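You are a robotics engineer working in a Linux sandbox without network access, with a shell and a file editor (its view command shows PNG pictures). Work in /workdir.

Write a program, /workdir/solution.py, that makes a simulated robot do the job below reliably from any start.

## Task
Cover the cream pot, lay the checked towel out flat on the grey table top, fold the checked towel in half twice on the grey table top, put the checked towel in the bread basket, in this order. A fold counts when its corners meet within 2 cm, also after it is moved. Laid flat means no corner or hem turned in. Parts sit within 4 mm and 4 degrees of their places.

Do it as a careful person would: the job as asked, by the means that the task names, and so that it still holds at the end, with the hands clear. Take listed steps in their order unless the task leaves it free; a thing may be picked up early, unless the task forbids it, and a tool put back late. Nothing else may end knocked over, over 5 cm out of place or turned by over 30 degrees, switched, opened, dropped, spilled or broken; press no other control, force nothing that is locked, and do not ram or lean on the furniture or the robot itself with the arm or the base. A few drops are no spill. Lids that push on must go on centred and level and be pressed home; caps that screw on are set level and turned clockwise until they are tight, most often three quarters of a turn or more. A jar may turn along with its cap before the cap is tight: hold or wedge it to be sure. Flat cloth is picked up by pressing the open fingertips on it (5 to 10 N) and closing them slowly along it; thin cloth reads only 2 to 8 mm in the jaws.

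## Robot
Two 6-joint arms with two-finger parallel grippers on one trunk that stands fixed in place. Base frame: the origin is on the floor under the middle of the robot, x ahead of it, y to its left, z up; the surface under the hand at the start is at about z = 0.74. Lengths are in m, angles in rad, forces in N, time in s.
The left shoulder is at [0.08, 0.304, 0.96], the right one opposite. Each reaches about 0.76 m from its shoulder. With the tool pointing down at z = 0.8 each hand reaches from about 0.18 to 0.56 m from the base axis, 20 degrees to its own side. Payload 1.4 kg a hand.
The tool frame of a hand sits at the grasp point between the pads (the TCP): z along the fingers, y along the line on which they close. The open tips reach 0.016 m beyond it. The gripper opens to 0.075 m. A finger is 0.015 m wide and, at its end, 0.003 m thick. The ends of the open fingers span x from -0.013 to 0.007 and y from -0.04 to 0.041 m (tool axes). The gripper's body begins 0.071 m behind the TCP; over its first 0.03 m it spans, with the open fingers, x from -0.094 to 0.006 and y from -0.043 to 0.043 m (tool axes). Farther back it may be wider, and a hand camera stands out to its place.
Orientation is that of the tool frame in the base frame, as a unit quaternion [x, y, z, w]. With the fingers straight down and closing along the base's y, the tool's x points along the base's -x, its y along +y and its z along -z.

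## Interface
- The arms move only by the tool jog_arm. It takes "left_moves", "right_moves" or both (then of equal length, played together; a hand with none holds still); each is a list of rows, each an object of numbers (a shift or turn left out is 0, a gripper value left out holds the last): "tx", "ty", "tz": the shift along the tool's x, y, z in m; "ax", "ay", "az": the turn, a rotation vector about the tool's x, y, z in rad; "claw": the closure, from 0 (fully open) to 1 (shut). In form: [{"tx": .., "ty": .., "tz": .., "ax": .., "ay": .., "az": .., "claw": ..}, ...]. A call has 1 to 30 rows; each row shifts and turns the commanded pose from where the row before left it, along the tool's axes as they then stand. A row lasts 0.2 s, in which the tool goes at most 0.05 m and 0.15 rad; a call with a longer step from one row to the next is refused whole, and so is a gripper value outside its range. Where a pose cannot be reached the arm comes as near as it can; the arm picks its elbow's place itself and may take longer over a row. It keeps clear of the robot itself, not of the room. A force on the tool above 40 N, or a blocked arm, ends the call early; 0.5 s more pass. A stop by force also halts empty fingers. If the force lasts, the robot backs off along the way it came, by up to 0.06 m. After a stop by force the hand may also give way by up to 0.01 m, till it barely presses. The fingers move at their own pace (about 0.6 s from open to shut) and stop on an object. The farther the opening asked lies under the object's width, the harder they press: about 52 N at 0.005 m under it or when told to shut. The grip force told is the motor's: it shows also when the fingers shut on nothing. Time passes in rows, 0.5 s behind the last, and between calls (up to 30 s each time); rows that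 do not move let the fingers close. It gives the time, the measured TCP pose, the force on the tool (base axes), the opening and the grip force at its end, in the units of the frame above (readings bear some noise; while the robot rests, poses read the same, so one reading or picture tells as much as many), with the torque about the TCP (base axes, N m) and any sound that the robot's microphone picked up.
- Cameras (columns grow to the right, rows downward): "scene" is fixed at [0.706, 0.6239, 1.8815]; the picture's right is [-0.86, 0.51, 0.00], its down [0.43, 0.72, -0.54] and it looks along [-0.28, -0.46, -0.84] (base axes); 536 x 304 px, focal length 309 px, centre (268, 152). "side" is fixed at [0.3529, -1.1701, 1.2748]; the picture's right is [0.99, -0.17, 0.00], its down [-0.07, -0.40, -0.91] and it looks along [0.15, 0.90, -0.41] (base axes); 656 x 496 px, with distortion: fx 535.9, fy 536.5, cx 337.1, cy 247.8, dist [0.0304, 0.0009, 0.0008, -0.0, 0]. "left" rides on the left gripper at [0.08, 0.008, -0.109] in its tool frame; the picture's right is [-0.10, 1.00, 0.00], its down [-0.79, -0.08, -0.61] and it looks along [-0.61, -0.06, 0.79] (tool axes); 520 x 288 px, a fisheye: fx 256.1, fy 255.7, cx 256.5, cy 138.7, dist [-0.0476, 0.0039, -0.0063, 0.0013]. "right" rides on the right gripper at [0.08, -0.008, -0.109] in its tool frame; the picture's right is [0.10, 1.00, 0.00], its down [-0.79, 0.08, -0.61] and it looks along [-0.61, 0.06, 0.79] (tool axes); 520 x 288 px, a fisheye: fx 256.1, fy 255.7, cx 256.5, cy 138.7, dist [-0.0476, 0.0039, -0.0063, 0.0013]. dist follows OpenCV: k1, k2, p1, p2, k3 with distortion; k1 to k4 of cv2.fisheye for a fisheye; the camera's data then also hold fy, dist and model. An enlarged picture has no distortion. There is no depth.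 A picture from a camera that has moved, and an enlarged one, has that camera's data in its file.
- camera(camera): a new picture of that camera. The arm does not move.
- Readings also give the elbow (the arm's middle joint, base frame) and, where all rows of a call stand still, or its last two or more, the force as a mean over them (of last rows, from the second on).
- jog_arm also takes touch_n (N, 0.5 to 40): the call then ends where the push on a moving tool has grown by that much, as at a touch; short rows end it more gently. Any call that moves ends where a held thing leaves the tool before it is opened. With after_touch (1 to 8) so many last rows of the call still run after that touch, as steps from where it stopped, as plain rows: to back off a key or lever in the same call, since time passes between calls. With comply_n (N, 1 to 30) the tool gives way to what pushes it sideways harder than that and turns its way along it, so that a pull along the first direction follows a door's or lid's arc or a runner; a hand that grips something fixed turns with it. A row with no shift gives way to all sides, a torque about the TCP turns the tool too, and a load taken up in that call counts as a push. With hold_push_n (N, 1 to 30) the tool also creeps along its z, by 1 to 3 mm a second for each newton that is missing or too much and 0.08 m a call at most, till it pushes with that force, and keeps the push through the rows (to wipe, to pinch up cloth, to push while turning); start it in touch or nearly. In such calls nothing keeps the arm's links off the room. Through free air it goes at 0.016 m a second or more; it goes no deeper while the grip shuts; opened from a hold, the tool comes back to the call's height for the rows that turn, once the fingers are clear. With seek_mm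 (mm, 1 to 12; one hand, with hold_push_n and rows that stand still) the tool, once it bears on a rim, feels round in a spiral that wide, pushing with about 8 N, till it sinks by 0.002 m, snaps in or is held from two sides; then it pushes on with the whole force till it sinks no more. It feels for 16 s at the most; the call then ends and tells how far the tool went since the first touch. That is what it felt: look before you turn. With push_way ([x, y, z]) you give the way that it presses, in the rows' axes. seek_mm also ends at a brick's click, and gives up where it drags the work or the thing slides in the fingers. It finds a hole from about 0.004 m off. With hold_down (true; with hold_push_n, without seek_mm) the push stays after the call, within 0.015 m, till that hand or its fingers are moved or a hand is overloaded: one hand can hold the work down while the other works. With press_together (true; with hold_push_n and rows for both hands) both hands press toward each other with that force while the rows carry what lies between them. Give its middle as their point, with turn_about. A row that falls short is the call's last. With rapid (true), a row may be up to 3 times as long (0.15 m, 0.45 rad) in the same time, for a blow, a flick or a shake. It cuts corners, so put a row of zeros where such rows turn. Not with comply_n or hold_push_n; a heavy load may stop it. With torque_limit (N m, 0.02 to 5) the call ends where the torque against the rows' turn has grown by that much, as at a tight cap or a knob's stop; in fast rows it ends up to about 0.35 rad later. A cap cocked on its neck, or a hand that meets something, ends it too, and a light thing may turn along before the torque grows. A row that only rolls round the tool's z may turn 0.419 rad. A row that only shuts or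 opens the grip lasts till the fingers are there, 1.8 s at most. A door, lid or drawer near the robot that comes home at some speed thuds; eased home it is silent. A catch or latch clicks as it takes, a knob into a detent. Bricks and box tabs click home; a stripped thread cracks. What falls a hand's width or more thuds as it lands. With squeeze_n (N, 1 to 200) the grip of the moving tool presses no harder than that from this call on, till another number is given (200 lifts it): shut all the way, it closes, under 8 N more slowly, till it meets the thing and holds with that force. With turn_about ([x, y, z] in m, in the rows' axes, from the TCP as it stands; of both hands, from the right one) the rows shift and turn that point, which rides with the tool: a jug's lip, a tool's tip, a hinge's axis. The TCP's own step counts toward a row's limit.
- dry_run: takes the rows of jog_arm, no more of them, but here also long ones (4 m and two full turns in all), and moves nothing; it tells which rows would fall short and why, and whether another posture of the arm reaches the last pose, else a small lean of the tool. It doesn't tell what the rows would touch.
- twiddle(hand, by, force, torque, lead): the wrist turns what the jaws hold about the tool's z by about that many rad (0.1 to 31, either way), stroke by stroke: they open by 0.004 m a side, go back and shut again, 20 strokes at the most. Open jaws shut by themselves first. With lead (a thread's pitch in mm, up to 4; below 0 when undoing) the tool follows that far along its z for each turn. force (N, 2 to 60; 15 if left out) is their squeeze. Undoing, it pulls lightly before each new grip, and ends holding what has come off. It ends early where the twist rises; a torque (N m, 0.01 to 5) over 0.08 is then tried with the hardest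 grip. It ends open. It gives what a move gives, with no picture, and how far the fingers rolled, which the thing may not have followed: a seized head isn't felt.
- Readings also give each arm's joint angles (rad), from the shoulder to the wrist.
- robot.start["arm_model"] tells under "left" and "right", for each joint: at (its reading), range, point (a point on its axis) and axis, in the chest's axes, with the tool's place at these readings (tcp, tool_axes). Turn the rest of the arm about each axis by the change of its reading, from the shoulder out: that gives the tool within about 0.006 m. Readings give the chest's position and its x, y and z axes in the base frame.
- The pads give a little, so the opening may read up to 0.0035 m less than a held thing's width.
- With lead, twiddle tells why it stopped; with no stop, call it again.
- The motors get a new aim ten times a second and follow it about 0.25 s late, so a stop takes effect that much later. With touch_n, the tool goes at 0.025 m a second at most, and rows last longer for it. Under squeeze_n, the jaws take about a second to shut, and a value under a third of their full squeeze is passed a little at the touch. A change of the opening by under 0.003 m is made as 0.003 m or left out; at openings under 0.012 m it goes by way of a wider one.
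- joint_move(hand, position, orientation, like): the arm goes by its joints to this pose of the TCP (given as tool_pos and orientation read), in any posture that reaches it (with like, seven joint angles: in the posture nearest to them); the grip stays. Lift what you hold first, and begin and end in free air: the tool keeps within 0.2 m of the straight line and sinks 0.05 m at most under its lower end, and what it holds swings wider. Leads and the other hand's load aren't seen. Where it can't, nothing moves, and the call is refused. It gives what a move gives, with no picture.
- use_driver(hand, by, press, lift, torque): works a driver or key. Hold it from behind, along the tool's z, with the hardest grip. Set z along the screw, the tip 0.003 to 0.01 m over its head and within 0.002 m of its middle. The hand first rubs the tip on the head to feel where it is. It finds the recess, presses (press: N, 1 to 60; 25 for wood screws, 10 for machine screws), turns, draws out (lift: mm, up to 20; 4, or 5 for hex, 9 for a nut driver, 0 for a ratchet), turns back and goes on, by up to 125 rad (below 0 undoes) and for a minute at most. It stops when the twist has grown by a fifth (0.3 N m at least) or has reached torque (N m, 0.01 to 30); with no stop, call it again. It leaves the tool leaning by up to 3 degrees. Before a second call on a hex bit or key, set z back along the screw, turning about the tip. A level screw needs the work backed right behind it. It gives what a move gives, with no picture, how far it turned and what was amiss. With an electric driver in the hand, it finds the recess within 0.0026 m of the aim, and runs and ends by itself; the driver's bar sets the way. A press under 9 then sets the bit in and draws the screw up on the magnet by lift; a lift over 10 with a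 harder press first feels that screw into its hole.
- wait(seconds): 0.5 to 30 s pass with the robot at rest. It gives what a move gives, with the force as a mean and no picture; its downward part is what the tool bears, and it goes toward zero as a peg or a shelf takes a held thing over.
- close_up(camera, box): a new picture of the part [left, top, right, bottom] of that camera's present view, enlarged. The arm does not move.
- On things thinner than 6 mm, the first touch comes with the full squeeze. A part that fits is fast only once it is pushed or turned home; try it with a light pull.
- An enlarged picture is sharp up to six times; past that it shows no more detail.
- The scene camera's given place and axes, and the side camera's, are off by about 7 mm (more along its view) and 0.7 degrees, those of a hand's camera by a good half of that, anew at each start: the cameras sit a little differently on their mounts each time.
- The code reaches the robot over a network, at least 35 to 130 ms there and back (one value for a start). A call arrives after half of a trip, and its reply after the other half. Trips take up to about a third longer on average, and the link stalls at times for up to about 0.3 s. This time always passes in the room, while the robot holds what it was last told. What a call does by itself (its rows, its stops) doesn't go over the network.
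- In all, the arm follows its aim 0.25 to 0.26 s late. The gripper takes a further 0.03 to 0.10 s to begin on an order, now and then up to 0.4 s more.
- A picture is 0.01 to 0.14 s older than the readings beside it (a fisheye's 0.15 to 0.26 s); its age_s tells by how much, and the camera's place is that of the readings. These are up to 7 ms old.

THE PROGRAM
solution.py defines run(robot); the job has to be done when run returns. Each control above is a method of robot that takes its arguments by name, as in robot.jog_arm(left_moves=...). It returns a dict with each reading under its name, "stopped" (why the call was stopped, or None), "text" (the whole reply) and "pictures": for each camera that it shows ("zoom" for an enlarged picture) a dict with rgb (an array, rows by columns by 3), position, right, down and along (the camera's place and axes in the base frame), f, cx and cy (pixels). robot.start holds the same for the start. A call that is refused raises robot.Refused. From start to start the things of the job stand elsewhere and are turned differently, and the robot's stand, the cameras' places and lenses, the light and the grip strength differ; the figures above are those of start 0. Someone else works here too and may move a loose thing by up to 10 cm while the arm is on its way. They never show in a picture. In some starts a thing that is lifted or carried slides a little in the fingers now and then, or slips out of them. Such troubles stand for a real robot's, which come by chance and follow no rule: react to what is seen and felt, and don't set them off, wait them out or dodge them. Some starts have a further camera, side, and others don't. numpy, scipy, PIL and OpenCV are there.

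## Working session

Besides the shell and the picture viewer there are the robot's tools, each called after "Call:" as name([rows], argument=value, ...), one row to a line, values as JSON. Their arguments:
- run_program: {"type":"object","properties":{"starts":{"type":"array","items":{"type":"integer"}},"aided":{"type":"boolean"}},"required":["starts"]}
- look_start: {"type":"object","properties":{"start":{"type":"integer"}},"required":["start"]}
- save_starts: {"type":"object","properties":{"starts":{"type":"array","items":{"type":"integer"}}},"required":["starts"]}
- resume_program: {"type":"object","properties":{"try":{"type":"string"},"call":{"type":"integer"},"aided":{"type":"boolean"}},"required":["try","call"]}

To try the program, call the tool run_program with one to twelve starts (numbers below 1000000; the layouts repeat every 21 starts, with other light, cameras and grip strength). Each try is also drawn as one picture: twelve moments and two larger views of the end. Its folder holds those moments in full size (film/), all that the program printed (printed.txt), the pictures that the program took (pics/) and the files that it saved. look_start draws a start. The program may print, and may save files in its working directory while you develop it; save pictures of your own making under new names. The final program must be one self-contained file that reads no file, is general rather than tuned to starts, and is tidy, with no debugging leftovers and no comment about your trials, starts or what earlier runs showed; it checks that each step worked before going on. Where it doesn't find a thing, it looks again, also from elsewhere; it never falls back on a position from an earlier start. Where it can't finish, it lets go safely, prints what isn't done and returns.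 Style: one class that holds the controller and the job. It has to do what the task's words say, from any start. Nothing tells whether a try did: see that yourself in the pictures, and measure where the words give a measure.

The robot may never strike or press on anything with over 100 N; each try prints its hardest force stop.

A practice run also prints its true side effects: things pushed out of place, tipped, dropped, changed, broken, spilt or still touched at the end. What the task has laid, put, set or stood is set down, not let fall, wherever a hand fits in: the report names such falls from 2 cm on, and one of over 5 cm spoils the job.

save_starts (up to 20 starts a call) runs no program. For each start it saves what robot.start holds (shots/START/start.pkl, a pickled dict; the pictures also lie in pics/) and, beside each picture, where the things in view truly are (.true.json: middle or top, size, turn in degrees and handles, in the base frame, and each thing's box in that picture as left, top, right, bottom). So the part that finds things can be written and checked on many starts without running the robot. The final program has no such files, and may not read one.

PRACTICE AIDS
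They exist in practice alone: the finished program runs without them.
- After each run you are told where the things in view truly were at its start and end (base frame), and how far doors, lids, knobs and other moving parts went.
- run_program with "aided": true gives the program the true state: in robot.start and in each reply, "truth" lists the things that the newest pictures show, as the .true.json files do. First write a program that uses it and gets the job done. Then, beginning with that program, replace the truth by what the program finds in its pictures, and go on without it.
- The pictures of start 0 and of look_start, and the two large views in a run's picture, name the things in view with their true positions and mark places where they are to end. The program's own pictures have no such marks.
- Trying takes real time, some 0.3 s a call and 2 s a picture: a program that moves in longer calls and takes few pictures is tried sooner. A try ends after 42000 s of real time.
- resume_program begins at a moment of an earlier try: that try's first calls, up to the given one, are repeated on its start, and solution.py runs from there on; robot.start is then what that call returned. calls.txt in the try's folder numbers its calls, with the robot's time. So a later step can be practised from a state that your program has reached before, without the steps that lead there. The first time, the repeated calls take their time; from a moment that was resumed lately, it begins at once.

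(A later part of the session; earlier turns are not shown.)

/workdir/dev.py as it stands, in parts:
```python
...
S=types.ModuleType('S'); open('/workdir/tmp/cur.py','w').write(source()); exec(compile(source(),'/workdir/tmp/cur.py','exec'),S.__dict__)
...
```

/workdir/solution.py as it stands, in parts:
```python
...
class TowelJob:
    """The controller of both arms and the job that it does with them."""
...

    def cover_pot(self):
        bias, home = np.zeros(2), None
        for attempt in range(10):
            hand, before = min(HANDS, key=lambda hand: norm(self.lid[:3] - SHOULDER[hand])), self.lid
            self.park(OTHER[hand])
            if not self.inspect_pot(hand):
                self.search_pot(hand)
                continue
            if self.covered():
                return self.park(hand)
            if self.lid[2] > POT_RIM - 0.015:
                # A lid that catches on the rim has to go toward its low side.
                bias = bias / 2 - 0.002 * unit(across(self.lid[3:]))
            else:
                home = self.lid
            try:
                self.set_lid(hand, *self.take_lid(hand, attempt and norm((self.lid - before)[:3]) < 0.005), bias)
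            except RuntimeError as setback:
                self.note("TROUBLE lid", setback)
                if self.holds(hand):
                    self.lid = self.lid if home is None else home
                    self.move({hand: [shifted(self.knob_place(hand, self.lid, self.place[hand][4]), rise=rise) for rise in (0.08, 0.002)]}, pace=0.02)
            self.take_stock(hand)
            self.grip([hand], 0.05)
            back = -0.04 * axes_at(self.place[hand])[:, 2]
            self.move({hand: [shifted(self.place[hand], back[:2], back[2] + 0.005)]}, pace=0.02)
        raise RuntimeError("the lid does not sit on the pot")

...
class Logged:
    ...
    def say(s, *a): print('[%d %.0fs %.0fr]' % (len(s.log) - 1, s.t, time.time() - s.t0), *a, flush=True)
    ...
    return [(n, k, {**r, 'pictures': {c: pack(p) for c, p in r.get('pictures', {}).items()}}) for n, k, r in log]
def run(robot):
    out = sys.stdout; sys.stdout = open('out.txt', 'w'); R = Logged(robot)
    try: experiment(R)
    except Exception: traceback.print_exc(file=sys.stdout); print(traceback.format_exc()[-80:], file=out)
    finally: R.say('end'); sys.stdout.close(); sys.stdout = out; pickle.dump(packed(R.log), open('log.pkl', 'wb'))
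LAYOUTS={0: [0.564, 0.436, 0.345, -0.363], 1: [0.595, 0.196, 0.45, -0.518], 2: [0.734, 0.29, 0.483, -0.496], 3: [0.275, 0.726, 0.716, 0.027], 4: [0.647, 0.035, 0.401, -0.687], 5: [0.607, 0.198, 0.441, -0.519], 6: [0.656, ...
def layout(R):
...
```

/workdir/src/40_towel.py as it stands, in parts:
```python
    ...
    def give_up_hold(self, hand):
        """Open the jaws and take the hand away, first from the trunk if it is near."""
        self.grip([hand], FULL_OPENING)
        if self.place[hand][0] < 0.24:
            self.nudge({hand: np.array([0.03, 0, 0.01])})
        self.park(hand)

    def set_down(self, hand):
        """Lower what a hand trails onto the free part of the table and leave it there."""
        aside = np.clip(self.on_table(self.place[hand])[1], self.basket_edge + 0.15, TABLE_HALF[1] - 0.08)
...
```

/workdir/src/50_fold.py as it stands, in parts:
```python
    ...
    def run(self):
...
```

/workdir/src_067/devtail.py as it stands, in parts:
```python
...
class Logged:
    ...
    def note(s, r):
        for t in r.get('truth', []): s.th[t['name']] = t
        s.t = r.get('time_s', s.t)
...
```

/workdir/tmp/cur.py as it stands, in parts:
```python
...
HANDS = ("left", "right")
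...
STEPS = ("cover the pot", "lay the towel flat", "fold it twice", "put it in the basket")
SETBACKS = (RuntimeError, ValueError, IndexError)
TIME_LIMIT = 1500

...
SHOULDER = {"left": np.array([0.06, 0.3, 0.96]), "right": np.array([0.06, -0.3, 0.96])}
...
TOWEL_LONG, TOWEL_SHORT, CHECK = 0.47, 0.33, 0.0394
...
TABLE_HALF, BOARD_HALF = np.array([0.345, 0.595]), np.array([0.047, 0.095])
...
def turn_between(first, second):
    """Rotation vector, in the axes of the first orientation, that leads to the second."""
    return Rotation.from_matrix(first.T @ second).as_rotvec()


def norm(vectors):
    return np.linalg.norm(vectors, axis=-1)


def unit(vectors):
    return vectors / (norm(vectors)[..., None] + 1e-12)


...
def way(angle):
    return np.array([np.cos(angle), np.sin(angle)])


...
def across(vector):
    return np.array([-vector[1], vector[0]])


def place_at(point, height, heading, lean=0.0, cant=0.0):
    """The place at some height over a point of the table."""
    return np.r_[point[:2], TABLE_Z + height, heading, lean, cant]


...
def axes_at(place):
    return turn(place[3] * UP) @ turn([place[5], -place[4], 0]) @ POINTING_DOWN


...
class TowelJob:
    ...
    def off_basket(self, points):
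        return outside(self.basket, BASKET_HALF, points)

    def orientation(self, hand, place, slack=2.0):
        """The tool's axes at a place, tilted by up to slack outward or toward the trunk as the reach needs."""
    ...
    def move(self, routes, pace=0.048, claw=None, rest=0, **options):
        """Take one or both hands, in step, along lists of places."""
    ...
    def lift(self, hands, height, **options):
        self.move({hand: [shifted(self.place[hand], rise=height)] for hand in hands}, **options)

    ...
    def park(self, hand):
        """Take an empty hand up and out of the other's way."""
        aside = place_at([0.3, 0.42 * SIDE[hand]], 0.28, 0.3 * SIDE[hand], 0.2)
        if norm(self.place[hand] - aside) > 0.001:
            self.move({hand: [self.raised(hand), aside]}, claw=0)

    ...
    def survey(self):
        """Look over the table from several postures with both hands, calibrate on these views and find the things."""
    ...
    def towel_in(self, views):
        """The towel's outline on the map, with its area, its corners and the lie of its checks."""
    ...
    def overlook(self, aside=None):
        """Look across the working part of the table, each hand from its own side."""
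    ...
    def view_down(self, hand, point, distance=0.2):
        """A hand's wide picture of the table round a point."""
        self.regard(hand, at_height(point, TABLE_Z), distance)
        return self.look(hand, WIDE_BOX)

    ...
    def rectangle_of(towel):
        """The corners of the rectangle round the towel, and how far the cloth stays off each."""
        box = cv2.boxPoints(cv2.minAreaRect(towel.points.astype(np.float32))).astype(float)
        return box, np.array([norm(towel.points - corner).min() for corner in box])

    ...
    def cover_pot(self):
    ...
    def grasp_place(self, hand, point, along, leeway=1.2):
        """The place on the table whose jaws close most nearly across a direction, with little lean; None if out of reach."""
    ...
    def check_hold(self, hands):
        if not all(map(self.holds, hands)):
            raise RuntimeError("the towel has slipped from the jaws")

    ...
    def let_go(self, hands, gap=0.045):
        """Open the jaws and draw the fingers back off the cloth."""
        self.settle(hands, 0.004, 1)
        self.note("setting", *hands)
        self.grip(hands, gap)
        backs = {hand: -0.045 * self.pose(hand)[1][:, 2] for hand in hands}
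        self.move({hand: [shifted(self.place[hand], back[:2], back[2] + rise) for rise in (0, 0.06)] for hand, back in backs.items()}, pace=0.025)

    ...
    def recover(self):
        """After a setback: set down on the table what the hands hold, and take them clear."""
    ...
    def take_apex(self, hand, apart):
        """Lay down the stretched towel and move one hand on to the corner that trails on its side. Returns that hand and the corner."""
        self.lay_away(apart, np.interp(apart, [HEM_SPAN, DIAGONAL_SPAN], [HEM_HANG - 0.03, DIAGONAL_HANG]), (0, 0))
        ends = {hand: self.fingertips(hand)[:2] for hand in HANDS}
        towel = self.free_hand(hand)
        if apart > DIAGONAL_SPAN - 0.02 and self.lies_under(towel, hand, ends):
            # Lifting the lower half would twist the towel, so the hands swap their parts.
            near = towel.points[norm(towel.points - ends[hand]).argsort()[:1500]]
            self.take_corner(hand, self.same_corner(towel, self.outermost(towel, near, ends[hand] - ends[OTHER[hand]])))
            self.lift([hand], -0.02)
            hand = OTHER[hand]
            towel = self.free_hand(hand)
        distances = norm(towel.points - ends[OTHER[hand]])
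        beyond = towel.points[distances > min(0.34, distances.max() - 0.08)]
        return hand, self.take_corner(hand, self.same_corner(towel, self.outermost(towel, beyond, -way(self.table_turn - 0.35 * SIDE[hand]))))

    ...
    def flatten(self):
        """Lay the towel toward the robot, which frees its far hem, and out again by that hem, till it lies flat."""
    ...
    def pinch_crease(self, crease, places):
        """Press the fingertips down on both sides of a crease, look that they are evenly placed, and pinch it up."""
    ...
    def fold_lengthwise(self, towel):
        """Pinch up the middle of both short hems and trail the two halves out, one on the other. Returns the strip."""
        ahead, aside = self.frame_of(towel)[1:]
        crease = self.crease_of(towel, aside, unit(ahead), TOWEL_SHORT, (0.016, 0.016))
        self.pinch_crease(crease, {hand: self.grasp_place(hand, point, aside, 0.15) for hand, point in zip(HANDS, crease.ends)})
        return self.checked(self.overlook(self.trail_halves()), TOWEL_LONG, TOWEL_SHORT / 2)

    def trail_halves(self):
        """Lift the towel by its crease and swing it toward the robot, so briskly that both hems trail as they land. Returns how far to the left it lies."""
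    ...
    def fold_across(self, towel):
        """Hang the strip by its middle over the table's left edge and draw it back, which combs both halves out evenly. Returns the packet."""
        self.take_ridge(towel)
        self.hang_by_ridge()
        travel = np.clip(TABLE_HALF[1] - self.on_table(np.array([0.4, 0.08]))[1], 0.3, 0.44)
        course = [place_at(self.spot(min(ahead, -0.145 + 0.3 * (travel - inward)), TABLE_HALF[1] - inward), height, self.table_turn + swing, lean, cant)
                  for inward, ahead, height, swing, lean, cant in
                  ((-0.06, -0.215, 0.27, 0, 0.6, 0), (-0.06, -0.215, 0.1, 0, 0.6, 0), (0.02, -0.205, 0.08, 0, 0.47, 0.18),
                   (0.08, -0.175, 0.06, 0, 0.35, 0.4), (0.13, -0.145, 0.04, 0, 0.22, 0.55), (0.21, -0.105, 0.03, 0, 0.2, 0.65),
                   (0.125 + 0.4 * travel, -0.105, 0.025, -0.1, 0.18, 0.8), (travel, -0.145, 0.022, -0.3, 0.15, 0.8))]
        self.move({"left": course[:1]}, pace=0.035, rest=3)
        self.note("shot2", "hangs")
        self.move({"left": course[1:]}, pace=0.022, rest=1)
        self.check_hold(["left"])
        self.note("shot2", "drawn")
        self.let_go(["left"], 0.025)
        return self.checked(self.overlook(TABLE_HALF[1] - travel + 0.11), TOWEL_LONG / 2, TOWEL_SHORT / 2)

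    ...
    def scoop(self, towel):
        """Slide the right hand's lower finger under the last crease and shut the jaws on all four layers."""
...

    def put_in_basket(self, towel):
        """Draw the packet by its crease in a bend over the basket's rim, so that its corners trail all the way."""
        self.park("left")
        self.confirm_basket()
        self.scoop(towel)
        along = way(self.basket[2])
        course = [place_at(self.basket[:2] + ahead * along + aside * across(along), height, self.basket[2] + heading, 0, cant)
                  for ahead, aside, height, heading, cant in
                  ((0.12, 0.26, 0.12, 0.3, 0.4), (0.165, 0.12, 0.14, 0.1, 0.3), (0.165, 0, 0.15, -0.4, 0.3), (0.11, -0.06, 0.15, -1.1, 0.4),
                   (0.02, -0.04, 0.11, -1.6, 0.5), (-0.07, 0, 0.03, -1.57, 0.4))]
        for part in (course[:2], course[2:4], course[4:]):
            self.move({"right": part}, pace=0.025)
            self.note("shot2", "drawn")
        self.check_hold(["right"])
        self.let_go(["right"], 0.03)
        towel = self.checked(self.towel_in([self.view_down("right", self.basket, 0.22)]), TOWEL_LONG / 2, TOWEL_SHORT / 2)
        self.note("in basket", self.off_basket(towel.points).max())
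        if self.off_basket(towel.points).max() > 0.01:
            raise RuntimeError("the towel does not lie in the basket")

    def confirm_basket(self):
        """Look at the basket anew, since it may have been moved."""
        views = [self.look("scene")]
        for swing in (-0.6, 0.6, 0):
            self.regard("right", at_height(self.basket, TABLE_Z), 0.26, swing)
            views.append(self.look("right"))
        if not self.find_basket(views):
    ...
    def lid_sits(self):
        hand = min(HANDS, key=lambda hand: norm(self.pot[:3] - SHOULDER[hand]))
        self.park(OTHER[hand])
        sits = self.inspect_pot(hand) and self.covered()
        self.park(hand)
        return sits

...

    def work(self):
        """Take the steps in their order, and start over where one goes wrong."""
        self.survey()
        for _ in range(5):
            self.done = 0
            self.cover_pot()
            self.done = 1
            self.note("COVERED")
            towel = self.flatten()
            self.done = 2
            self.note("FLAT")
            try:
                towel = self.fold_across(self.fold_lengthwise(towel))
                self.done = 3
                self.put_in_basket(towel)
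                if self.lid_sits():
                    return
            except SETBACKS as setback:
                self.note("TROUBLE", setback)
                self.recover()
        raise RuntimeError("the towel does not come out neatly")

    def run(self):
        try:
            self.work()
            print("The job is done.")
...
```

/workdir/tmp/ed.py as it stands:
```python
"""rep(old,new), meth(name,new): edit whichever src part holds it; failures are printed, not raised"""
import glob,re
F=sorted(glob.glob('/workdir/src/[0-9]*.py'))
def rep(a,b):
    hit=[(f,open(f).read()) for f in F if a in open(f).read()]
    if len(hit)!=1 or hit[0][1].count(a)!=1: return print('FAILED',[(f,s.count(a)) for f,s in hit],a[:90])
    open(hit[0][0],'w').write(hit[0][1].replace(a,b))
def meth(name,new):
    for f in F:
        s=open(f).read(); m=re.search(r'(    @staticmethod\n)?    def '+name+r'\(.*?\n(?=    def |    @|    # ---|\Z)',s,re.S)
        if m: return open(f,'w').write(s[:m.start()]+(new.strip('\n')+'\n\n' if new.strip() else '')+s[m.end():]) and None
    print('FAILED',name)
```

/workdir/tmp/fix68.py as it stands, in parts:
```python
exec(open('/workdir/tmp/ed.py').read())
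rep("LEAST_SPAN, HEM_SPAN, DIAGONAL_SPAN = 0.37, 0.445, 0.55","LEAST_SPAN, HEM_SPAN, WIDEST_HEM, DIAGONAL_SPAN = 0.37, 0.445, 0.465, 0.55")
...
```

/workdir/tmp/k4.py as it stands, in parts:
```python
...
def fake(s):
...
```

View /workdir/tmp/m.png

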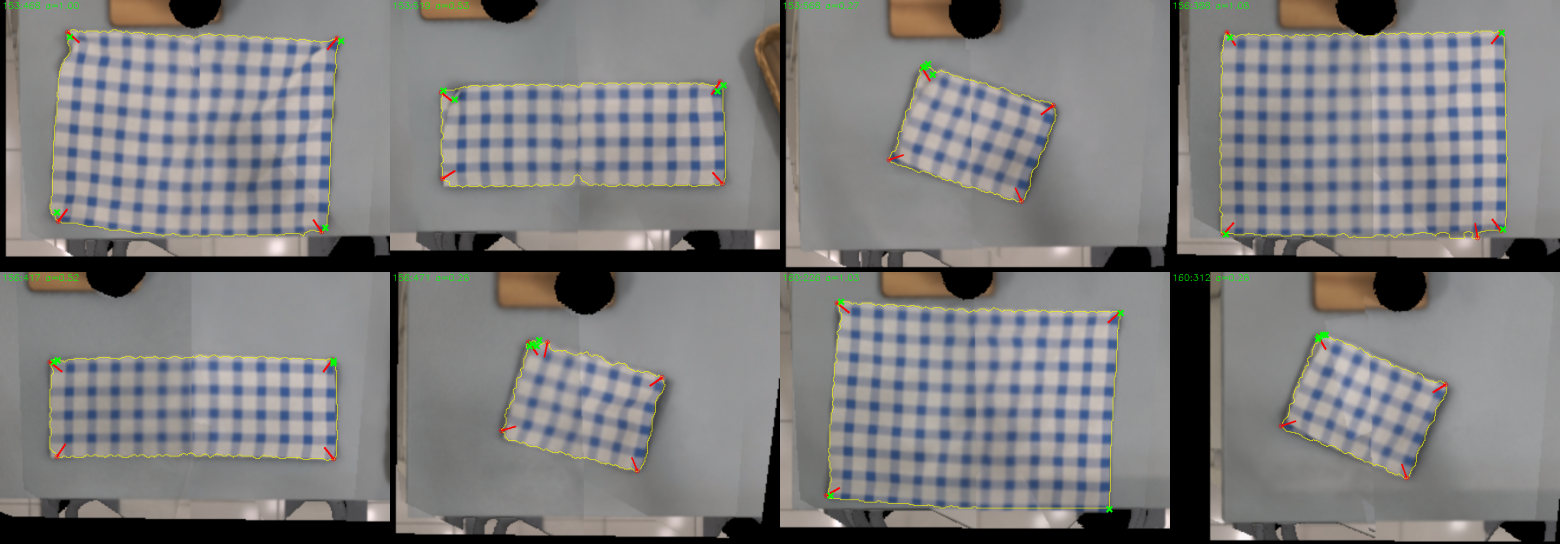

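```bash
cd /workdir; cat > tmp/fix68c.py <<'EOF'
exec(open('/workdir/tmp/ed.py').read())
rep("            self.lift([hand], -0.02)\n","")
rep("SETBACKS = (RuntimeError, ValueError, IndexError)\nTIME_LIMIT = 1500","SETBACKS = (RuntimeError, ValueError, IndexError, cv2.error)\nLAST_RESTART, TIME_LIMIT = 900, 1350")
rep("""        self.pinch_crease(crease, {hand: self.grasp_place(hand, point, aside, 0.15) for hand, point in zip(HANDS, crease.ends)})""",
"""        self.pinch_crease(crease, {hand: self.grasp_place(hand, point - 0.003 * unit(ahead), aside, 0.15) for hand, point in zip(HANDS, crease.ends)})""")
meth('checked','''
    def checked(self, towel, long, leeway=0.03):
        """Pass a folded towel on if it is no bigger than it should be: a layer whose corner is off stands out."""
        box = self.rectangle_of(towel)[0]
        excess = np.sort(norm(box[1:3] - box[:2])) - [TOWEL_SHORT / 2, long]
        self.note("folded", towel, excess)
        if (excess > [leeway, 0.03]).any() or excess.min() < -0.01:
            raise RuntimeError("the corners of the fold do not meet")
        return towel
''')
rep("self.checked(self.overlook(self.trail_halves()), TOWEL_LONG, TOWEL_SHORT / 2)","self.checked(self.overlook(self.trail_halves()), TOWEL_LONG)")
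rep("self.checked(self.overlook(TABLE_HALF[1] - travel + 0.11), TOWEL_LONG / 2, TOWEL_SHORT / 2)","self.checked(self.overlook(TABLE_HALF[1] - travel + 0.11), TOWEL_LONG / 2)")
meth('put_in_basket','''
    def put_in_basket(self, towel):
        """Draw the packet by its crease in a bend over the basket's rim, so that its corners trail all the way."""
        self.park("left")
        self.confirm_basket()
        self.scoop(towel)
        along, shoulder, course = way(self.basket[2]), SHOULDER["right"][:2], []
        for ahead, aside, height, heading, cant in ((0.12, 0.26, 0.12, 0.3, 0.4), (0.165, 0.12, 0.14, 0.1, 0.3), (0.165, 0.01, 0.15, -0.4, 0.3),
                                                    (0.11, -0.042, 0.15, -1.1, 0.4), (0.02, -0.018, 0.11, -1.6, 0.5), (-0.067, -0.004, 0.03, -1.57, 0.4)):
            # Very far from the shoulder and very near the trunk the hand has to tilt, which would twist the packet.
            reach = self.basket[:2] + ahead * along + aside * across(along) - shoulder
            point = np.maximum(shoulder + unit(reach) * min(norm(reach), 0.595), [0.255, -1])
            course.append(place_at(point, height, self.basket[2] + heading, 0, cant))
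        for part in (course[:2], course[2:4], course[4:]):
            self.move({"right": part}, pace=0.025)
            self.check_hold(["right"])
            self.note("shot2", "drawn")
        self.let_go(["right"], 0.03)

    def check_basket(self):
        """Look that the packet lies within the basket, with its layers even and the checks of its top one straight."""
        towel = self.checked(self.towel_in([self.view_down("right", self.basket, 0.22)]), TOWEL_LONG / 2, 0.0185)
        self.note("in basket", self.off_basket(towel.points).max(), abs(towel.weave[ndimage.binary_erosion(towel.mask, iterations=8)].mean()))
        if self.off_basket(towel.points).max() > 0.01 or abs(towel.weave[ndimage.binary_erosion(towel.mask, iterations=8)].mean()) < 0.75:
            raise RuntimeError("the towel does not lie neatly in the basket")
''')
meth('work','''
    def work(self):
        """Take the steps in their order, and start over where one goes wrong."""
        self.survey()
        while True:
            self.done = 0
            self.cover_pot()
            self.done = 1
            self.note("COVERED")
            towel = self.flatten()
            self.done = 2
            self.note("FLAT")
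            try:
                towel = self.fold_across(self.fold_lengthwise(towel))
                self.done = 3
                self.put_in_basket(towel)
                self.check_basket()
                if self.lid_sits():
                    return
            except SETBACKS as setback:
                self.note("TROUBLE", setback)
                self.recover()
                if self.state["time_s"] > LAST_RESTART:
                    raise
''')
EOF
python3 tmp/fix68c.py; cat tmp/k4.py; cat > tmp/k12.py <<'EOF'
import sys; sys.path.insert(0,'.'); sys.path.insert(0,'tmp')
from k4 import *
for s in range(21):
    if s==3: continue
    J=fake(s); C=[]; J.park=J.confirm_basket=J.scoop=J.check_hold=J.let_go=J.note=lambda *a:None; J.move=lambda r,**k:C.extend(r['right']); J.put_in_basket(None); out=[]
    for p in C:
        o=J.orientation('right',p); out.append('none' if o is None else '%4.2f'%(S.norm(S.turn_between(o,S.axes_at(p)))))
    print('%2d'%s,J.basket.round(2),' '.join(out))
EOF
OMP_NUM_THREADS=1 python3 tmp/k12.py
```

```text
"""kinematic walk-through of the stations with a fake robot"""
import sys,traceback; sys.path.insert(0,'.')
from dev import *
L=log('014_start2'); N=types.SimpleNamespace
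def fake(s):
    J=job(L[0][2]); th=truth(s); T=th['grey table top']; B=th['basket']; J.table_middle=np.array(T['top'][:2]); J.table_turn=np.radians(T['yaw']+90)
    J.basket=np.r_[B['top'][:2],np.radians(B['yaw']+90)]; a=J.basket[2]-J.table_turn; J.basket_edge=J.on_table(J.basket)[1]+abs(np.sin(a))*0.15+np.cos(a)*0.1175; J.centre=np.clip(J.on_table(np.array([.4,0]))[1],0.29,0.345); J.board_edge=.003; J.board=np.r_[J.spot(.05,.355),J.table_turn]; J.lane=max(-.17,J.abreast(.35)); J.inset2=.04; J.pot=np.r_[J.spot(.05,.305),.803,0,0]; J.lid=J.pot.copy()
    J.jumps=[]; J.floor={}
    def follow(paths,claw=None,**k):
        for h,p in paths.items():
            for a,b in zip([J.aimed[h]]+p[:-1],p):
                j=S.norm(S.turn_between(a[1],b[1])); 
                if j>0.45 and len(p)>2: J.jumps.append((traceback.extract_stack()[-3].name,h,round(j,2),b[0].round(2).tolist()))
            J.aimed[h]=p[-1]
        if k.get('rapid'): J.rap=[(np.diff([q[0] for q in p],axis=0)*1000).round().tolist() for p in paths.values()]
    J.follow=follow; J.settle=lambda *a,**k:None; J.holds=lambda h:True; J.note=lambda *a:None; J.look=lambda *a:None; J.fingertips=lambda h:J.place[h][:3].copy()
    return J
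if __name__=='__main__':
  for s in map(int,sys.argv[1:]) if sys.argv[1:] else (0,1,2,4,6,12,13,14,15):
    J=fake(s); C=lambda x,y,a:N(tip=J.spot(x,y),inward=S.way(a),likeness=1)
    def rectangle(x0,x1,y0,y1):
        T_=J.on_table(S.GRID); m=(T_[...,0]>x0)&(T_[...,0]<x1)&(T_[...,1]>y0)&(T_[...,1]<y1)
        return N(mask=m,points=S.GRID[m],weave=m*1j,corners=[C(x1,y1,-2.36),C(x1,y0,2.36),C(x0,y1,-.78),C(x0,y0,.78)])
    c=J.centre; flat=rectangle(-.338,-.008,c-.235,c+.235); bad=[]
    def t(name,seen,f):
        J.towel_in=lambda v:seen() if callable(seen) else seen; J.place={h:S.place_at([0.3,.3*S.SIDE[h]],.28,0) for h in S.HANDS}; J.aimed={h:J.command(h,J.place[h]) for h in S.HANDS}
        try: return f()
        except (RuntimeError,ValueError) as e:
            fr=[q.name for q in traceback.extract_tb(e.__traceback__)][2:]; bad.append(f'{name}/{"/".join(q for q in fr if q not in("move","<listcomp>","command"))}: {str(e)[4:].replace(" hand cannot reach","")}')
    heap=rectangle(-.24,-.06,.35,.53); t('look',flat,lambda:J.overlook()); t('look2',flat,lambda:J.overlook(c-.35))
    J.same_corner=lambda t,c:c
    for A in S.HANDS:
        def tail(l):
            y=J.on_table(J.place[A])[1]; return rectangle(-.19,-.15,*sorted((y,y-S.SIDE[A]*l)))
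        t('heap'+A,lambda:tail(.3),lambda:(J.take_corner(S.OTHER[A],(J.draw_out(A,S.HEAP_HANG),J.set_down(A))[0])))
        J.backward={h:0 for h in S.HANDS}
        t('rope'+A,lambda:tail(.44),lambda:(J.take_corner(S.OTHER[A],J.draw_out(A,S.CORNER_HANG)),J.stretch()))
    t('heap',heap,lambda:J.take_heap('left',heap))
    near=rectangle(max(-.338,.19-J.table_middle[0]),-.008,c-.235,c+.235)
    for far in (0,1): t(f'spread{far}',near,lambda:(J.take_hem(N(corners=dict(zip(S.HANDS,near.corners[2-2*far:])))),J.stretch(),J.spread(.445,far,False)))
    for bw in (0,1):
      for ap in (.38,.445,.53):
        for away,fl in ((1,1),(1,0),(0,0)):
          J.backward={h:bw for h in S.HANDS}; t(f'lay bw{bw} {ap} {away}{fl}',near,lambda:J.spread(ap,away,fl))
    cc=min(c,.56-.265)
    for sg in (1,-1):
        H=S.OTHER['left' if sg>0 else 'right']; A=S.OTHER[H]
        cs={A:C(-.04,cc+sg*.287,-sg*1.57-sg*.17),H:C(-.31,cc-sg*.097,sg*.17*-1+sg*.0)}
        if not all(J.can_take(h,cs[h]) for h in S.HANDS): bad.append(f'M hem {sg} {[J.can_take(h,cs[h]) for h in S.HANDS]}')
        else: t(f'M{sg}',near,lambda:(J.take_hem(N(corners=cs)),J.stretch()))
    print(s,J.table_middle,round(J.basket_edge,2),*bad,sep='\n    ',flush=True); print('    jumps',sorted(set(map(str,J.jumps)))[:8])
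  print(J.rap)
 0 [ 0.34 -0.36 -0.16] 0.08 0.10 0.00 0.00 0.00 0.00
 1 [ 0.45 -0.52 -0.24] 0.55 0.65 0.57 0.20 0.00 0.00
 2 [ 0.48 -0.5  -0.1 ] 0.58 0.68 0.60 0.30 0.00 0.00
 4 [ 0.4  -0.69  0.3 ] 0.15 0.47 0.75 0.63 0.17 0.05
 5 [ 0.44 -0.52  0.02] 0.33 0.55 0.60 0.25 0.00 0.00
 6 [ 0.44 -0.4   0.38] 0.10 0.33 0.40 0.10 0.00 0.00
 7 [ 0.45 -0.52  0.07] 0.32 0.55 0.63 0.33 0.00 0.00
 8 [ 0.4  -0.69 -0.1 ] 0.43 0.70 0.67 0.50 0.00 0.00
 9 [ 0.41 -0.42 -0.05] 0.25 0.38 0.33 0.00 0.00 0.00
10 [ 0.44 -0.45  0.4 ] 0.07 0.35 0.48 0.23 0.00 0.00
11 [ 0.44 -0.56  0.23] 0.18 0.48 0.63 0.40 0.00 0.00
12 [ 0.37 -0.44  0.14] 0.00 0.18 0.22 0.00 0.00 0.00
13 [ 0.39 -0.45 -0.1 ] 0.20 0.32 0.30 0.00 0.00 0.00
14 [ 0.41 -0.32 -0.03] 0.30 0.35 0.23 0.00 0.00 0.00
15 [ 0.3 -0.4  0. ] 0.00 0.00 0.00 0.00 0.00 0.35
16 [ 0.44 -0.32 -0.35] 0.50 0.48 0.25 0.00 0.00 0.00
17 [ 0.44 -0.59 -0.23] 0.55 0.68 0.63 0.35 0.00 0.00
18 [ 0.34 -0.51 -0.16] 0.08 0.25 0.28 0.00 0.00 0.00
19 [ 0.38 -0.51  0.02] 0.08 0.30 0.38 0.05 0.00 0.00
20 [ 0.41 -0.45  0.05] 0.20 0.38 0.38 0.00 0.00 0.00
```

```bash
cd /workdir; cat > tmp/fix68d.py <<'EOF'
exec(open('/workdir/tmp/ed.py').read())
meth('lid_sits','')
rep("""    def cover_pot(self):
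        bias, home = np.zeros(2), None
""",'''    def cover_pot(self):
        """Put the lid on the pot unless it sits there. Tells whether it had to be handled."""
        bias, home, handled = np.zeros(2), None, False
''')
rep("""                return self.park(hand)
""","""                self.park(hand)
                return handled
            handled = True
""")
rep("""                if self.lid_sits():
                    return
""","""                self.done = 0
                if self.cover_pot():
                    raise RuntimeError("the lid had come off, so the steps are out of order")
                return
""")
rep("""        self.note("in basket", self.off_basket(towel.points).max(), abs(towel.weave[ndimage.binary_erosion(towel.mask, iterations=8)].mean()))
        if self.off_basket(towel.points).max() > 0.01 or abs(towel.weave[ndimage.binary_erosion(towel.mask, iterations=8)].mean()) < 0.75:
""","""        straight = abs(towel.weave[ndimage.binary_erosion(towel.mask, iterations=8)].mean())
        self.note("in basket", self.off_basket(towel.points).max(), straight)
        if self.off_basket(towel.points).max() > 0.01 or straight < 0.75:
""")
EOF
python3 tmp/fix68d.py
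cat > tmp/u.py <<'EOF'
KEYS='joint_error base_error mount table_middle table_turn pot lid basket basket_edge board board_edge centre lane'.split()
def experiment(R):
    J=TowelJob(R)
    def note(*a):
        if a[0]=='COVERED': pickle.dump({k:getattr(J,k) for k in KEYS},open('job.pkl','wb'))
        if a[0]=='folded': a=('FOLDED',round(a[1].area,3),(a[2]*1000).round(1))
        R.say(*a)
    J.note=note
    J.run()
EOF
cat > tidy.py <<'EOF'
"""write the final solution.py: src without the note calls, plus run()"""
import glob,re,ast
s=''.join(open(f).read() for f in sorted(glob.glob('/workdir/src/[0-9]*.py')))
s=re.sub(r'^ *self\.note\(.*\)\n','',s,flags=re.M)
s=re.sub(r'\n{3,}(?= )','\n\n',s).rstrip()+'\n\n\ndef run(robot):\n    TowelJob(robot).run()\n'
assert 'note' not in s; ast.parse(s)
import sys; open(sys.argv[1] if sys.argv[1:] else '/workdir/solution.py','w').write(s); print(len(s.split('\n')),'lines')
EOF
python3 tidy.py tmp/final.py; python3 -m pyflakes tmp/final.py 2>&1 | head; sed -n '/def flatten/,/self.recover()/p' src/40_towel.py; sed -n '/the whole job/,$p' src/50_fold.py
```

```text
1614 lines
python3.13: No module named pyflakes
    def flatten(self):
        """Lay the towel toward the robot, which frees its far hem, and out again by that hem, till it lies flat."""
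        swings, strokes, setbacks, turns = 1, 0, 0, 0
        while True:
            towel = self.find_towel()
            self.note("laid")
            hems = self.long_hems(towel) if setbacks < 2 else []
            # The folds come out most evenly with the pale hem far, so the other hem is turned toward the robot.
            far = [hem for hem in hems if hem.far][:1]
            turning = [hem for hem in far if not hem.pale and turns < 3]
            if self.is_flat(towel) and not turning:
                return towel
            if self.state["time_s"] > TIME_LIMIT:
                raise RuntimeError("the towel does not lie flat")
            ready = [hem for hem in far if hem.clean and not turning and (swings == 0 or swings < 3 and towel.area > 0.85)]
            self.note("ROUND", round(towel.area, 2), [(round(hem.score, 2), hem.far, hem.clean, hem.pale) for hem in hems], [round(c.likeness, 2) for c in towel.corners])
            try:
                strokes = (strokes + 1) * (not turning and strokes < 5 and self.stroke(towel, strokes))
                if strokes:
                    continue
                turns += len(turning)
                if hems:
                    self.take_hem(max(ready or turning or hems, key=lambda hem: hem.score - 0.2 * hem.pale))
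                    hand, apart = "right", self.stretch(HEM_SPAN)
                else:
                    hand, apart = self.take_any_corner(towel, 0.4 * setbacks), 0.0
                if apart < LEAST_SPAN:
                    ready, apart = [], self.open_up(hand)
                self.note("LAY", round(apart, 3), "away" if ready else "toward")
                (self.lay_away if ready else self.lay_toward)(apart)
                self.let_go(HANDS)
                # Hems on a towel that shows only half its size may be those of two layers.
                swings, setbacks = (swings + 1) * bool(ready), (setbacks + 1) * (bool(hems) and towel.area < 0.56)
            except SETBACKS as setback:
                self.note("TROUBLE", setback)
                setbacks += 1
                self.recover()
    # ------------------------------------------------------------------ the whole job

    def come_to_rest(self):
        """Lower whatever a hand still holds, let it go and take both hands clear."""
        for hand in HANDS:
            self.take_stock(hand)
            with contextlib.suppress(*SETBACKS):
                if self.holds(hand):
                    self.move({hand: [place_at(self.place[hand], 0.03, *self.place[hand][3:])]}, pace=0.02, touch_n=12)
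            with contextlib.suppress(*SETBACKS):
                self.give_up_hold(hand)

    def work(self):
        """Take the steps in their order, and start over where one goes wrong."""
        self.survey()
        while True:
            self.done = 0
            self.cover_pot()
            self.done = 1
            self.note("COVERED")
            towel = self.flatten()
            self.done = 2
            self.note("FLAT")
            try:
                towel = self.fold_across(self.fold_lengthwise(towel))
                self.done = 3
                self.put_in_basket(towel)
                self.check_basket()
                self.done = 0
                if self.cover_pot():
                    raise RuntimeError("the lid had come off, so the steps are out of order")
                return
            except SETBACKS as setback:
                self.note("TROUBLE", setback)
                self.recover()
                if self.state["time_s"] > LAST_RESTART:
                    raise

    def run(self):
        try:
            self.work()
            print("The job is done.")
        except (*SETBACKS, self.robot.Refused) as setback:
            self.come_to_rest()
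            print(f"Not done: {', '.join(STEPS[self.done:])} ({setback}).")
```

```bash
cd /workdir; cat > tmp/pn.py <<'EOF'
import re,glob
for f in sorted(glob.glob('runs/06[17]_start*/out.txt')):
    o=[]; prev=''
    for l in open(f):
        l=re.sub(r'np\.float\d+\(([^)]*)\)',r'\1',l).strip(); m=re.match(r'\[(\d+) (\d+)s \d+r\]\s+(.*)',l)
        if not m: continue
        c,t,x=m.groups()
        if x.startswith('ROUND'): o.append(f'\n   {t}s a={x.split()[1]} h={x.count("(")}:'); prev='R'
        if x.startswith('corner'): o.append('c'+x.split()[-1]); prev='c'
        if x.startswith('pinched') and prev in 'Rc': o.append(('H' if prev=='R' else '')+'[%.1f]'%(1000*float(x.split()[-1][:-1])))
        if x.startswith('shot tail'): o.append('tail')
        if x.startswith('shot apex'): o.append('apex')
        if x.startswith('stretched'): o.append('s'+x.split()[1])
        if x.startswith('TROUBLE'): o.append('!'+x[8:40])
        if x.startswith('FLAT'): prev='F'
        if x.startswith('DONE'): o.append('DONE')
    print(f[5:-8],*[r for r in ' '.join(o).split('\n') if 'h=0' in r and 'tail' in r],sep='\n')
EOF
python3 tmp/pn.py | cut -c1-210
```

```text
061_start126
   106s a=0.24 h=0: H[7.4] tail c0.6 [2.5] tail c-0.49 [2.3] s0.561 apex c-0.5 [6.4] s0.442 
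   225s a=0.25 h=0: c0.08 [2.9] tail c0.35 [3.8] s0.414 apex c-0.09 [4.2] s0.42 
   383s a=0.31 h=0: H[3.2] tail c-1.23 [2.6] tail c0.88 [4.6] s0.547 apex c-1.04 !the towel lies out of reach 
   503s a=0.51 h=0: H[3.4] tail c0.28 [3.5] tail c-0.09 [2.5] s0.432 apex c0.5 [2.2] s0.558 apex !the towel's corner is not in vie 
061_start128
   90s a=0.22 h=0: H[9.4] tail c0.63 [2.2] tail c0.66 [3.2] s0.466 apex !the towel's corner is not in vie 
   204s a=0.33 h=0: H[3.8] tail c0.28 [3.6] tail c0.59 [2.2] s0.583 apex c0.8 [2.2] s0.427 
   332s a=0.4 h=0: c0.18 [3.2] tail c-0.8 [2.2] s0.578 apex c0.88 [2.2] s0.431 
061_start130
   94s a=0.21 h=0: H[6.0] tail c0.83 [1.7] tail c0.31 [4.6] s0.47 apex c0 [2.2] s0.396 
   222s a=0.38 h=0: c0.37 [2.9] tail c0.17 [3.6] s0.582 apex c0.83 [1.9] s0.44 
   320s a=0.33 h=0: c0.56 [2.4] tail c-0.3 [4.6] s0.498 apex c0 [7.7] s0.425 
061_start131
   89s a=0.25 h=0: H[3.8] tail c0.73 [2.4] tail c0.34 [3.2] s0.547 apex c0.35 [2.1] s0.426 
   438s a=0.28 h=0: H[3.8] tail c-0.75 !the towel lies out of reach 
   488s a=0.11 h=0: H[8.0] tail !the towel lies out of reach 
   530s a=0.11 h=0: H[8.4] tail !the towel lies out of reach 
   572s a=0.12 h=0: H[8.0] tail !the towel lies out of reach 
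   614s a=0.12 h=0: H[8.8] tail !the towel lies out of reach 
061_start133
   96s a=0.21 h=0: H[6.5] tail c0 [0.8] c0 [0.0] c-0.38 [3.8] tail c0.2 [0.0] c0.48 [1.9] s0.57 apex c0 [3.0] s0.545 tail c-0.65 [1.4] s0.511 apex c0 [2.7] s0.394 
   343s a=0.37 h=0: c0.56 [10.3] tail c0.5 [1.9] s0.581 apex c0.86 [2.4] s0.436 
061_start136
061_start138
   90s a=0.25 h=0: H[3.4] tail c0.09 [2.8] tail c0.71 [2.5] s0.58 apex c0.33 [2.8] s0.403 
   220s a=0.39 h=0: c0.61 [2.8] tail c-0.7 [2.5] s0.505 apex c0 [1.9] s0.326 tail c0.23 [2.2] s0.584 apex c-0.92 [2.8] s0.394 
061_start141
   93s a=0.24 h=0: H[3.6] tail c0.64 [2.5] tail c0.76 [2.5] s0.579 apex c0.64 [2.2] s0.412 
   457s a=0.25 h=0: H[5.8] tail c0 [4.7] tail c0.15 [3.6] s0.293 apex !the towel's corner is not in vie 
   567s a=0.28 h=0: H[3.6] tail c0.42 [6.1] tail c0.18 [4.3] s0.411 apex c-0.01 [2.5] s0.439 
061_start142
   92s a=0.23 h=0: H[5.9] tail c0.8 [2.4] tail c-0.18 [2.6] s0.497 apex c0.8 [2.2] s0.442 
   445s a=0.28 h=0: H[3.5] tail c0 [3.5] tail !the towel lies out of reach 
   540s a=0.13 h=0: H[6.2] tail c0 [2.4] tail c-0.6 [3.3] s0.427 apex c0.6 [3.3] s0.416 
061_start143
   91s a=0.21 h=0: H[6.4] tail c0 [2.6] tail c0.62 [1.7] s0.576 apex c0.86 [2.3] s0.429 
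   223s a=0.41 h=0: c0.84 [2.0] tail c-0.85 [10.1] s0.55 apex c0 [2.3] s0.447 tail c0.85 [4.1] s0.543 apex c0 [0.0] c0.6 [2.9] s0.576 apex c0.85 [2.3] s0.431 
061_start145
   87s a=0.22 h=0: H[8.0] tail c0.78 [2.6] tail c-1.4 [4.8] s0.515 apex c-0.22 [2.6] s0.445 tail c-0.54 [3.5] s0.564 apex c-1.07 [3.0] s0.447 tail c-0.23 [4.5] s0.548 apex c-0.49 [4.3] !the towel has slipped fr
   364s a=0.3 h=0: H[5.0] tail c-0.16 [3.4] tail c0.34 [7.0] s0.514 apex c-0.96 [2.1] s0.45 tail c0.41 [4.3] s0.524 apex c-0.29 [2.1] s0.44 
061_start146
   93s a=0.27 h=0: H[4.1] tail c0.64 [3.2] tail c0.15 [2.7] s0.553 apex c0.04 [2.2] s0.417 
   448s a=0.29 h=0: H[6.2] tail c0 [4.3] tail !the towel lies out of reach 
   533s a=0.15 h=0: H[7.8] tail c0 [2.5] tail c0.52 [2.7] s0.358 apex !the towel's corner is not in vie 
067_start147
   114s a=0.25 h=0: H[4.7] tail c0.55 [2.5] tail c0.73 [2.2] s0.566 apex c0.47 c0 [2.5] s0.406 
067_start148
   92s a=0.22 h=0: H[5.2] tail c0.64 [2.6] tail c-0.64 [3.7] s0.474 apex c0.63 [2.6] s0.446 apex c-0.46 [2.0] s0.574 tail c-0.52 [2.1] s0.576 apex c0.64 [2.4] s0.42 
   424s a=0.24 h=0: H[5.4] tail c-1.14 [3.5] tail c0.81 [4.0] s0.446 apex c-0.57 [3.1] s0.49 tail c0.62 [3.3] s0.508 apex c0.84 [2.7] s0.486 apex c0.83 [3.5] s0.58 apex c0.78 [2.1] s0.416 
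   692s a=0.31 h=0: c0.72 [2.4] tail c0.56 [3.3] s0.486 apex c0 [2.6] s0.379 
   785s a=0.57 h=0: c0.83 [1.6] tail c0.29 [2.1] s0.582 apex c0.34 [2.9] s0.449 tail c-0.18 [1.8] s0.591 apex c0.23 [2.7] s0.447 tail c0 [2.6] s0.564 apex c0 [4.3] s0.543 tail c0.37 [3.9] s0.575 apex c-0.69 [2.
067_start150
   121s a=0.31 h=0: H[3.2] tail c0.25 [1.9] tail !the towel lies out of reach 
   224s a=0.29 h=0: c0.69 [1.5] tail c0 [2.3] s0.459 !the right hand cannot reach [0.6
067_start153
   93s a=0.23 h=0: H[3.7] tail c-0.11 [2.3] tail c0.77 [3.0] s0.586 apex c0.62 [2.3] s0.431 
   221s a=0.39 h=0: H[3.7] tail c0.0 [2.3] tail c-0.71 [3.7] s0.577 apex c0.83 [2.1] s0.423 
   341s a=0.39 h=0: c0.42 [2.5] tail c0.59 [4.4] s0.507 apex c0.89 [2.3] s0.416 
   439s a=0.49 h=0: H[2.8] tail c0.45 [0.7] c0.46 [2.1] tail c-0.45 [3.0] s0.546 apex c-0.06 [2.8] s0.396 
067_start155
   99s a=0.21 h=0: H[6.3] tail c0 [4.0] tail !the towel lies out of reach 
   186s a=0.16 h=0: H[6.7] tail c0 [2.0] tail c0.57 [2.7] s0.579 apex c0.61 [1.8] s0.425 
   546s a=0.28 h=0: H[4.7] tail c0 [1.8] !the towel has slipped from the j 
   610s a=0.21 h=0: H[5.5] tail c0.64 [2.0] tail c-0.25 [2.5] s0.5 apex c0.78 [2.5] s0.43 
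067_start156
   96s a=0.21 h=0: H[6.5] tail c-0.67 [3.9] tail c-0.74 [2.6] s0.47 apex c0.65 [2.1] s0.442 
   263s a=0.32 h=0: c0.84 [2.6] tail c0.57 [3.1] s0.541 apex c-1.19 [4.2] s0.417 
   366s a=0.32 h=0: c0.51 [1.8] tail c-0.62 [1.6] s0.489 apex c0.83 [2.6] s0.588 apex c0.84 [2.9] s0.436 
067_start157
   97s a=0.23 h=0: H[6.3] tail c0.5 [3.0] tail c0.6 [2.6] s0.583 apex c0.8 [2.2] s0.428 
   554s a=0.27 h=0: H[3.3] tail c0.75 [6.7] tail c-0.7 [3.7] s0.552 apex !the towel's corner is not in vie 
   674s a=0.35 h=0: H[5.2] tail c-1.14 [2.2] tail c0.26 [2.2] s0.548 apex !the towel's corner is not in vie 
   794s a=0.45 h=0: H[4.1] tail c-0.09 [3.3] tail c0.35 [4.4] s0.456 apex c-0.25 [4.1] s0.415 
067_start158
   98s a=0.22 h=0: H[6.2] tail c0.7 [2.4] tail c0.81 [2.2] s0.581 apex c0.6 [2.0] s0.416 
   547s a=0.28 h=0: H[3.6] tail c-0.69 [4.8] tail c-0.31 [2.0] s0.317 apex !the towel's corner is not in vie 
   665s a=0.29 h=0: H[3.2] tail c0.5 [3.2] tail c0.83 [2.8] s0.557 apex c0.7 [2.2] s0.438 
067_start160
   96s a=0.25 h=0: H[4.4] tail c0.54 [2.6] tail c0.56 [2.9] s0.579 apex c0.82 [2.2] s0.419 
   523s a=0.26 h=0: c0.75 [4.4] tail c0 [1.3] s0.225 !a move fell short (out of reach) 
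   610s a=0.18 h=0: H[7.0] tail c0.52 [3.7] tail c0.49 [2.4] s0.582 apex c0.81 [2.2] s0.423 
067_start161
   91s a=0.3 h=0: H[4.2] tail c0.8 [3.4] tail c0.56 [2.7] s0.554 apex c0.63 [2.3] s0.584 apex c0.86 [0.8] c0.79 [1.9] s0.437 
   263s a=0.35 h=0: c0.5 [2.7] tail c0.1 [3.0] s0.578 apex c0.33 [2.7] s0.425 
   362s a=0.72 h=0: c0.73 [2.3] tail c0.69 [4.2] s0.544 apex c0 [0.8] c0 [3.4] s0.438 
   478s a=0.3 h=0: H[2.3] tail c-0.1 [1.9] tail c0 [0.8] c0 [0.0] c0 [0.0] !the jaws do not catch the corner 
   604s a=0.05 h=0: H[1.9] tail c0.31 [3.8] tail c0.46 [2.3] s0.549 apex c0.51 [2.7] s0.385 
   735s a=0.58 h=0: c0.5 [3.0] tail c-0.8 [2.7] s0.567 apex c0 [1.5] s0.433 !the towel has slipped from the j 
   857s a=0.38 h=0: H[3.8] tail c0 [3.4] tail c0.7 [2.7] s0.571 apex c0.87 [3.4] s0.437 
067_start165
   90s a=0.24 h=0: H[5.0] tail c0.6 [2.3] tail c-0.6 [6.9] s0.518 apex c0.68 [2.3] s0.43 
067_start166
   96s a=0.22 h=0: H[4.6] tail c0.66 [2.7] tail c0.67 [2.7] s0.582 apex c0.68 [2.3] s0.427 
   531s a=0.28 h=0: H[6.8] tail c0 [4.2] tail !the towel lies out of reach 
   620s a=0.17 h=0: H[6.5] tail c-1.06 [6.8] tail !the towel lies out of reach 
   712s a=0.04 h=0: H[7.6] tail c-0.6 [4.2] tail !the towel lies out of reach 
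   802s a=0.13 h=0: H[8.7] tail c0.77 [2.7] tail c0.77 [3.0] s0.58 apex c0.7 [1.5] s0.418 
```

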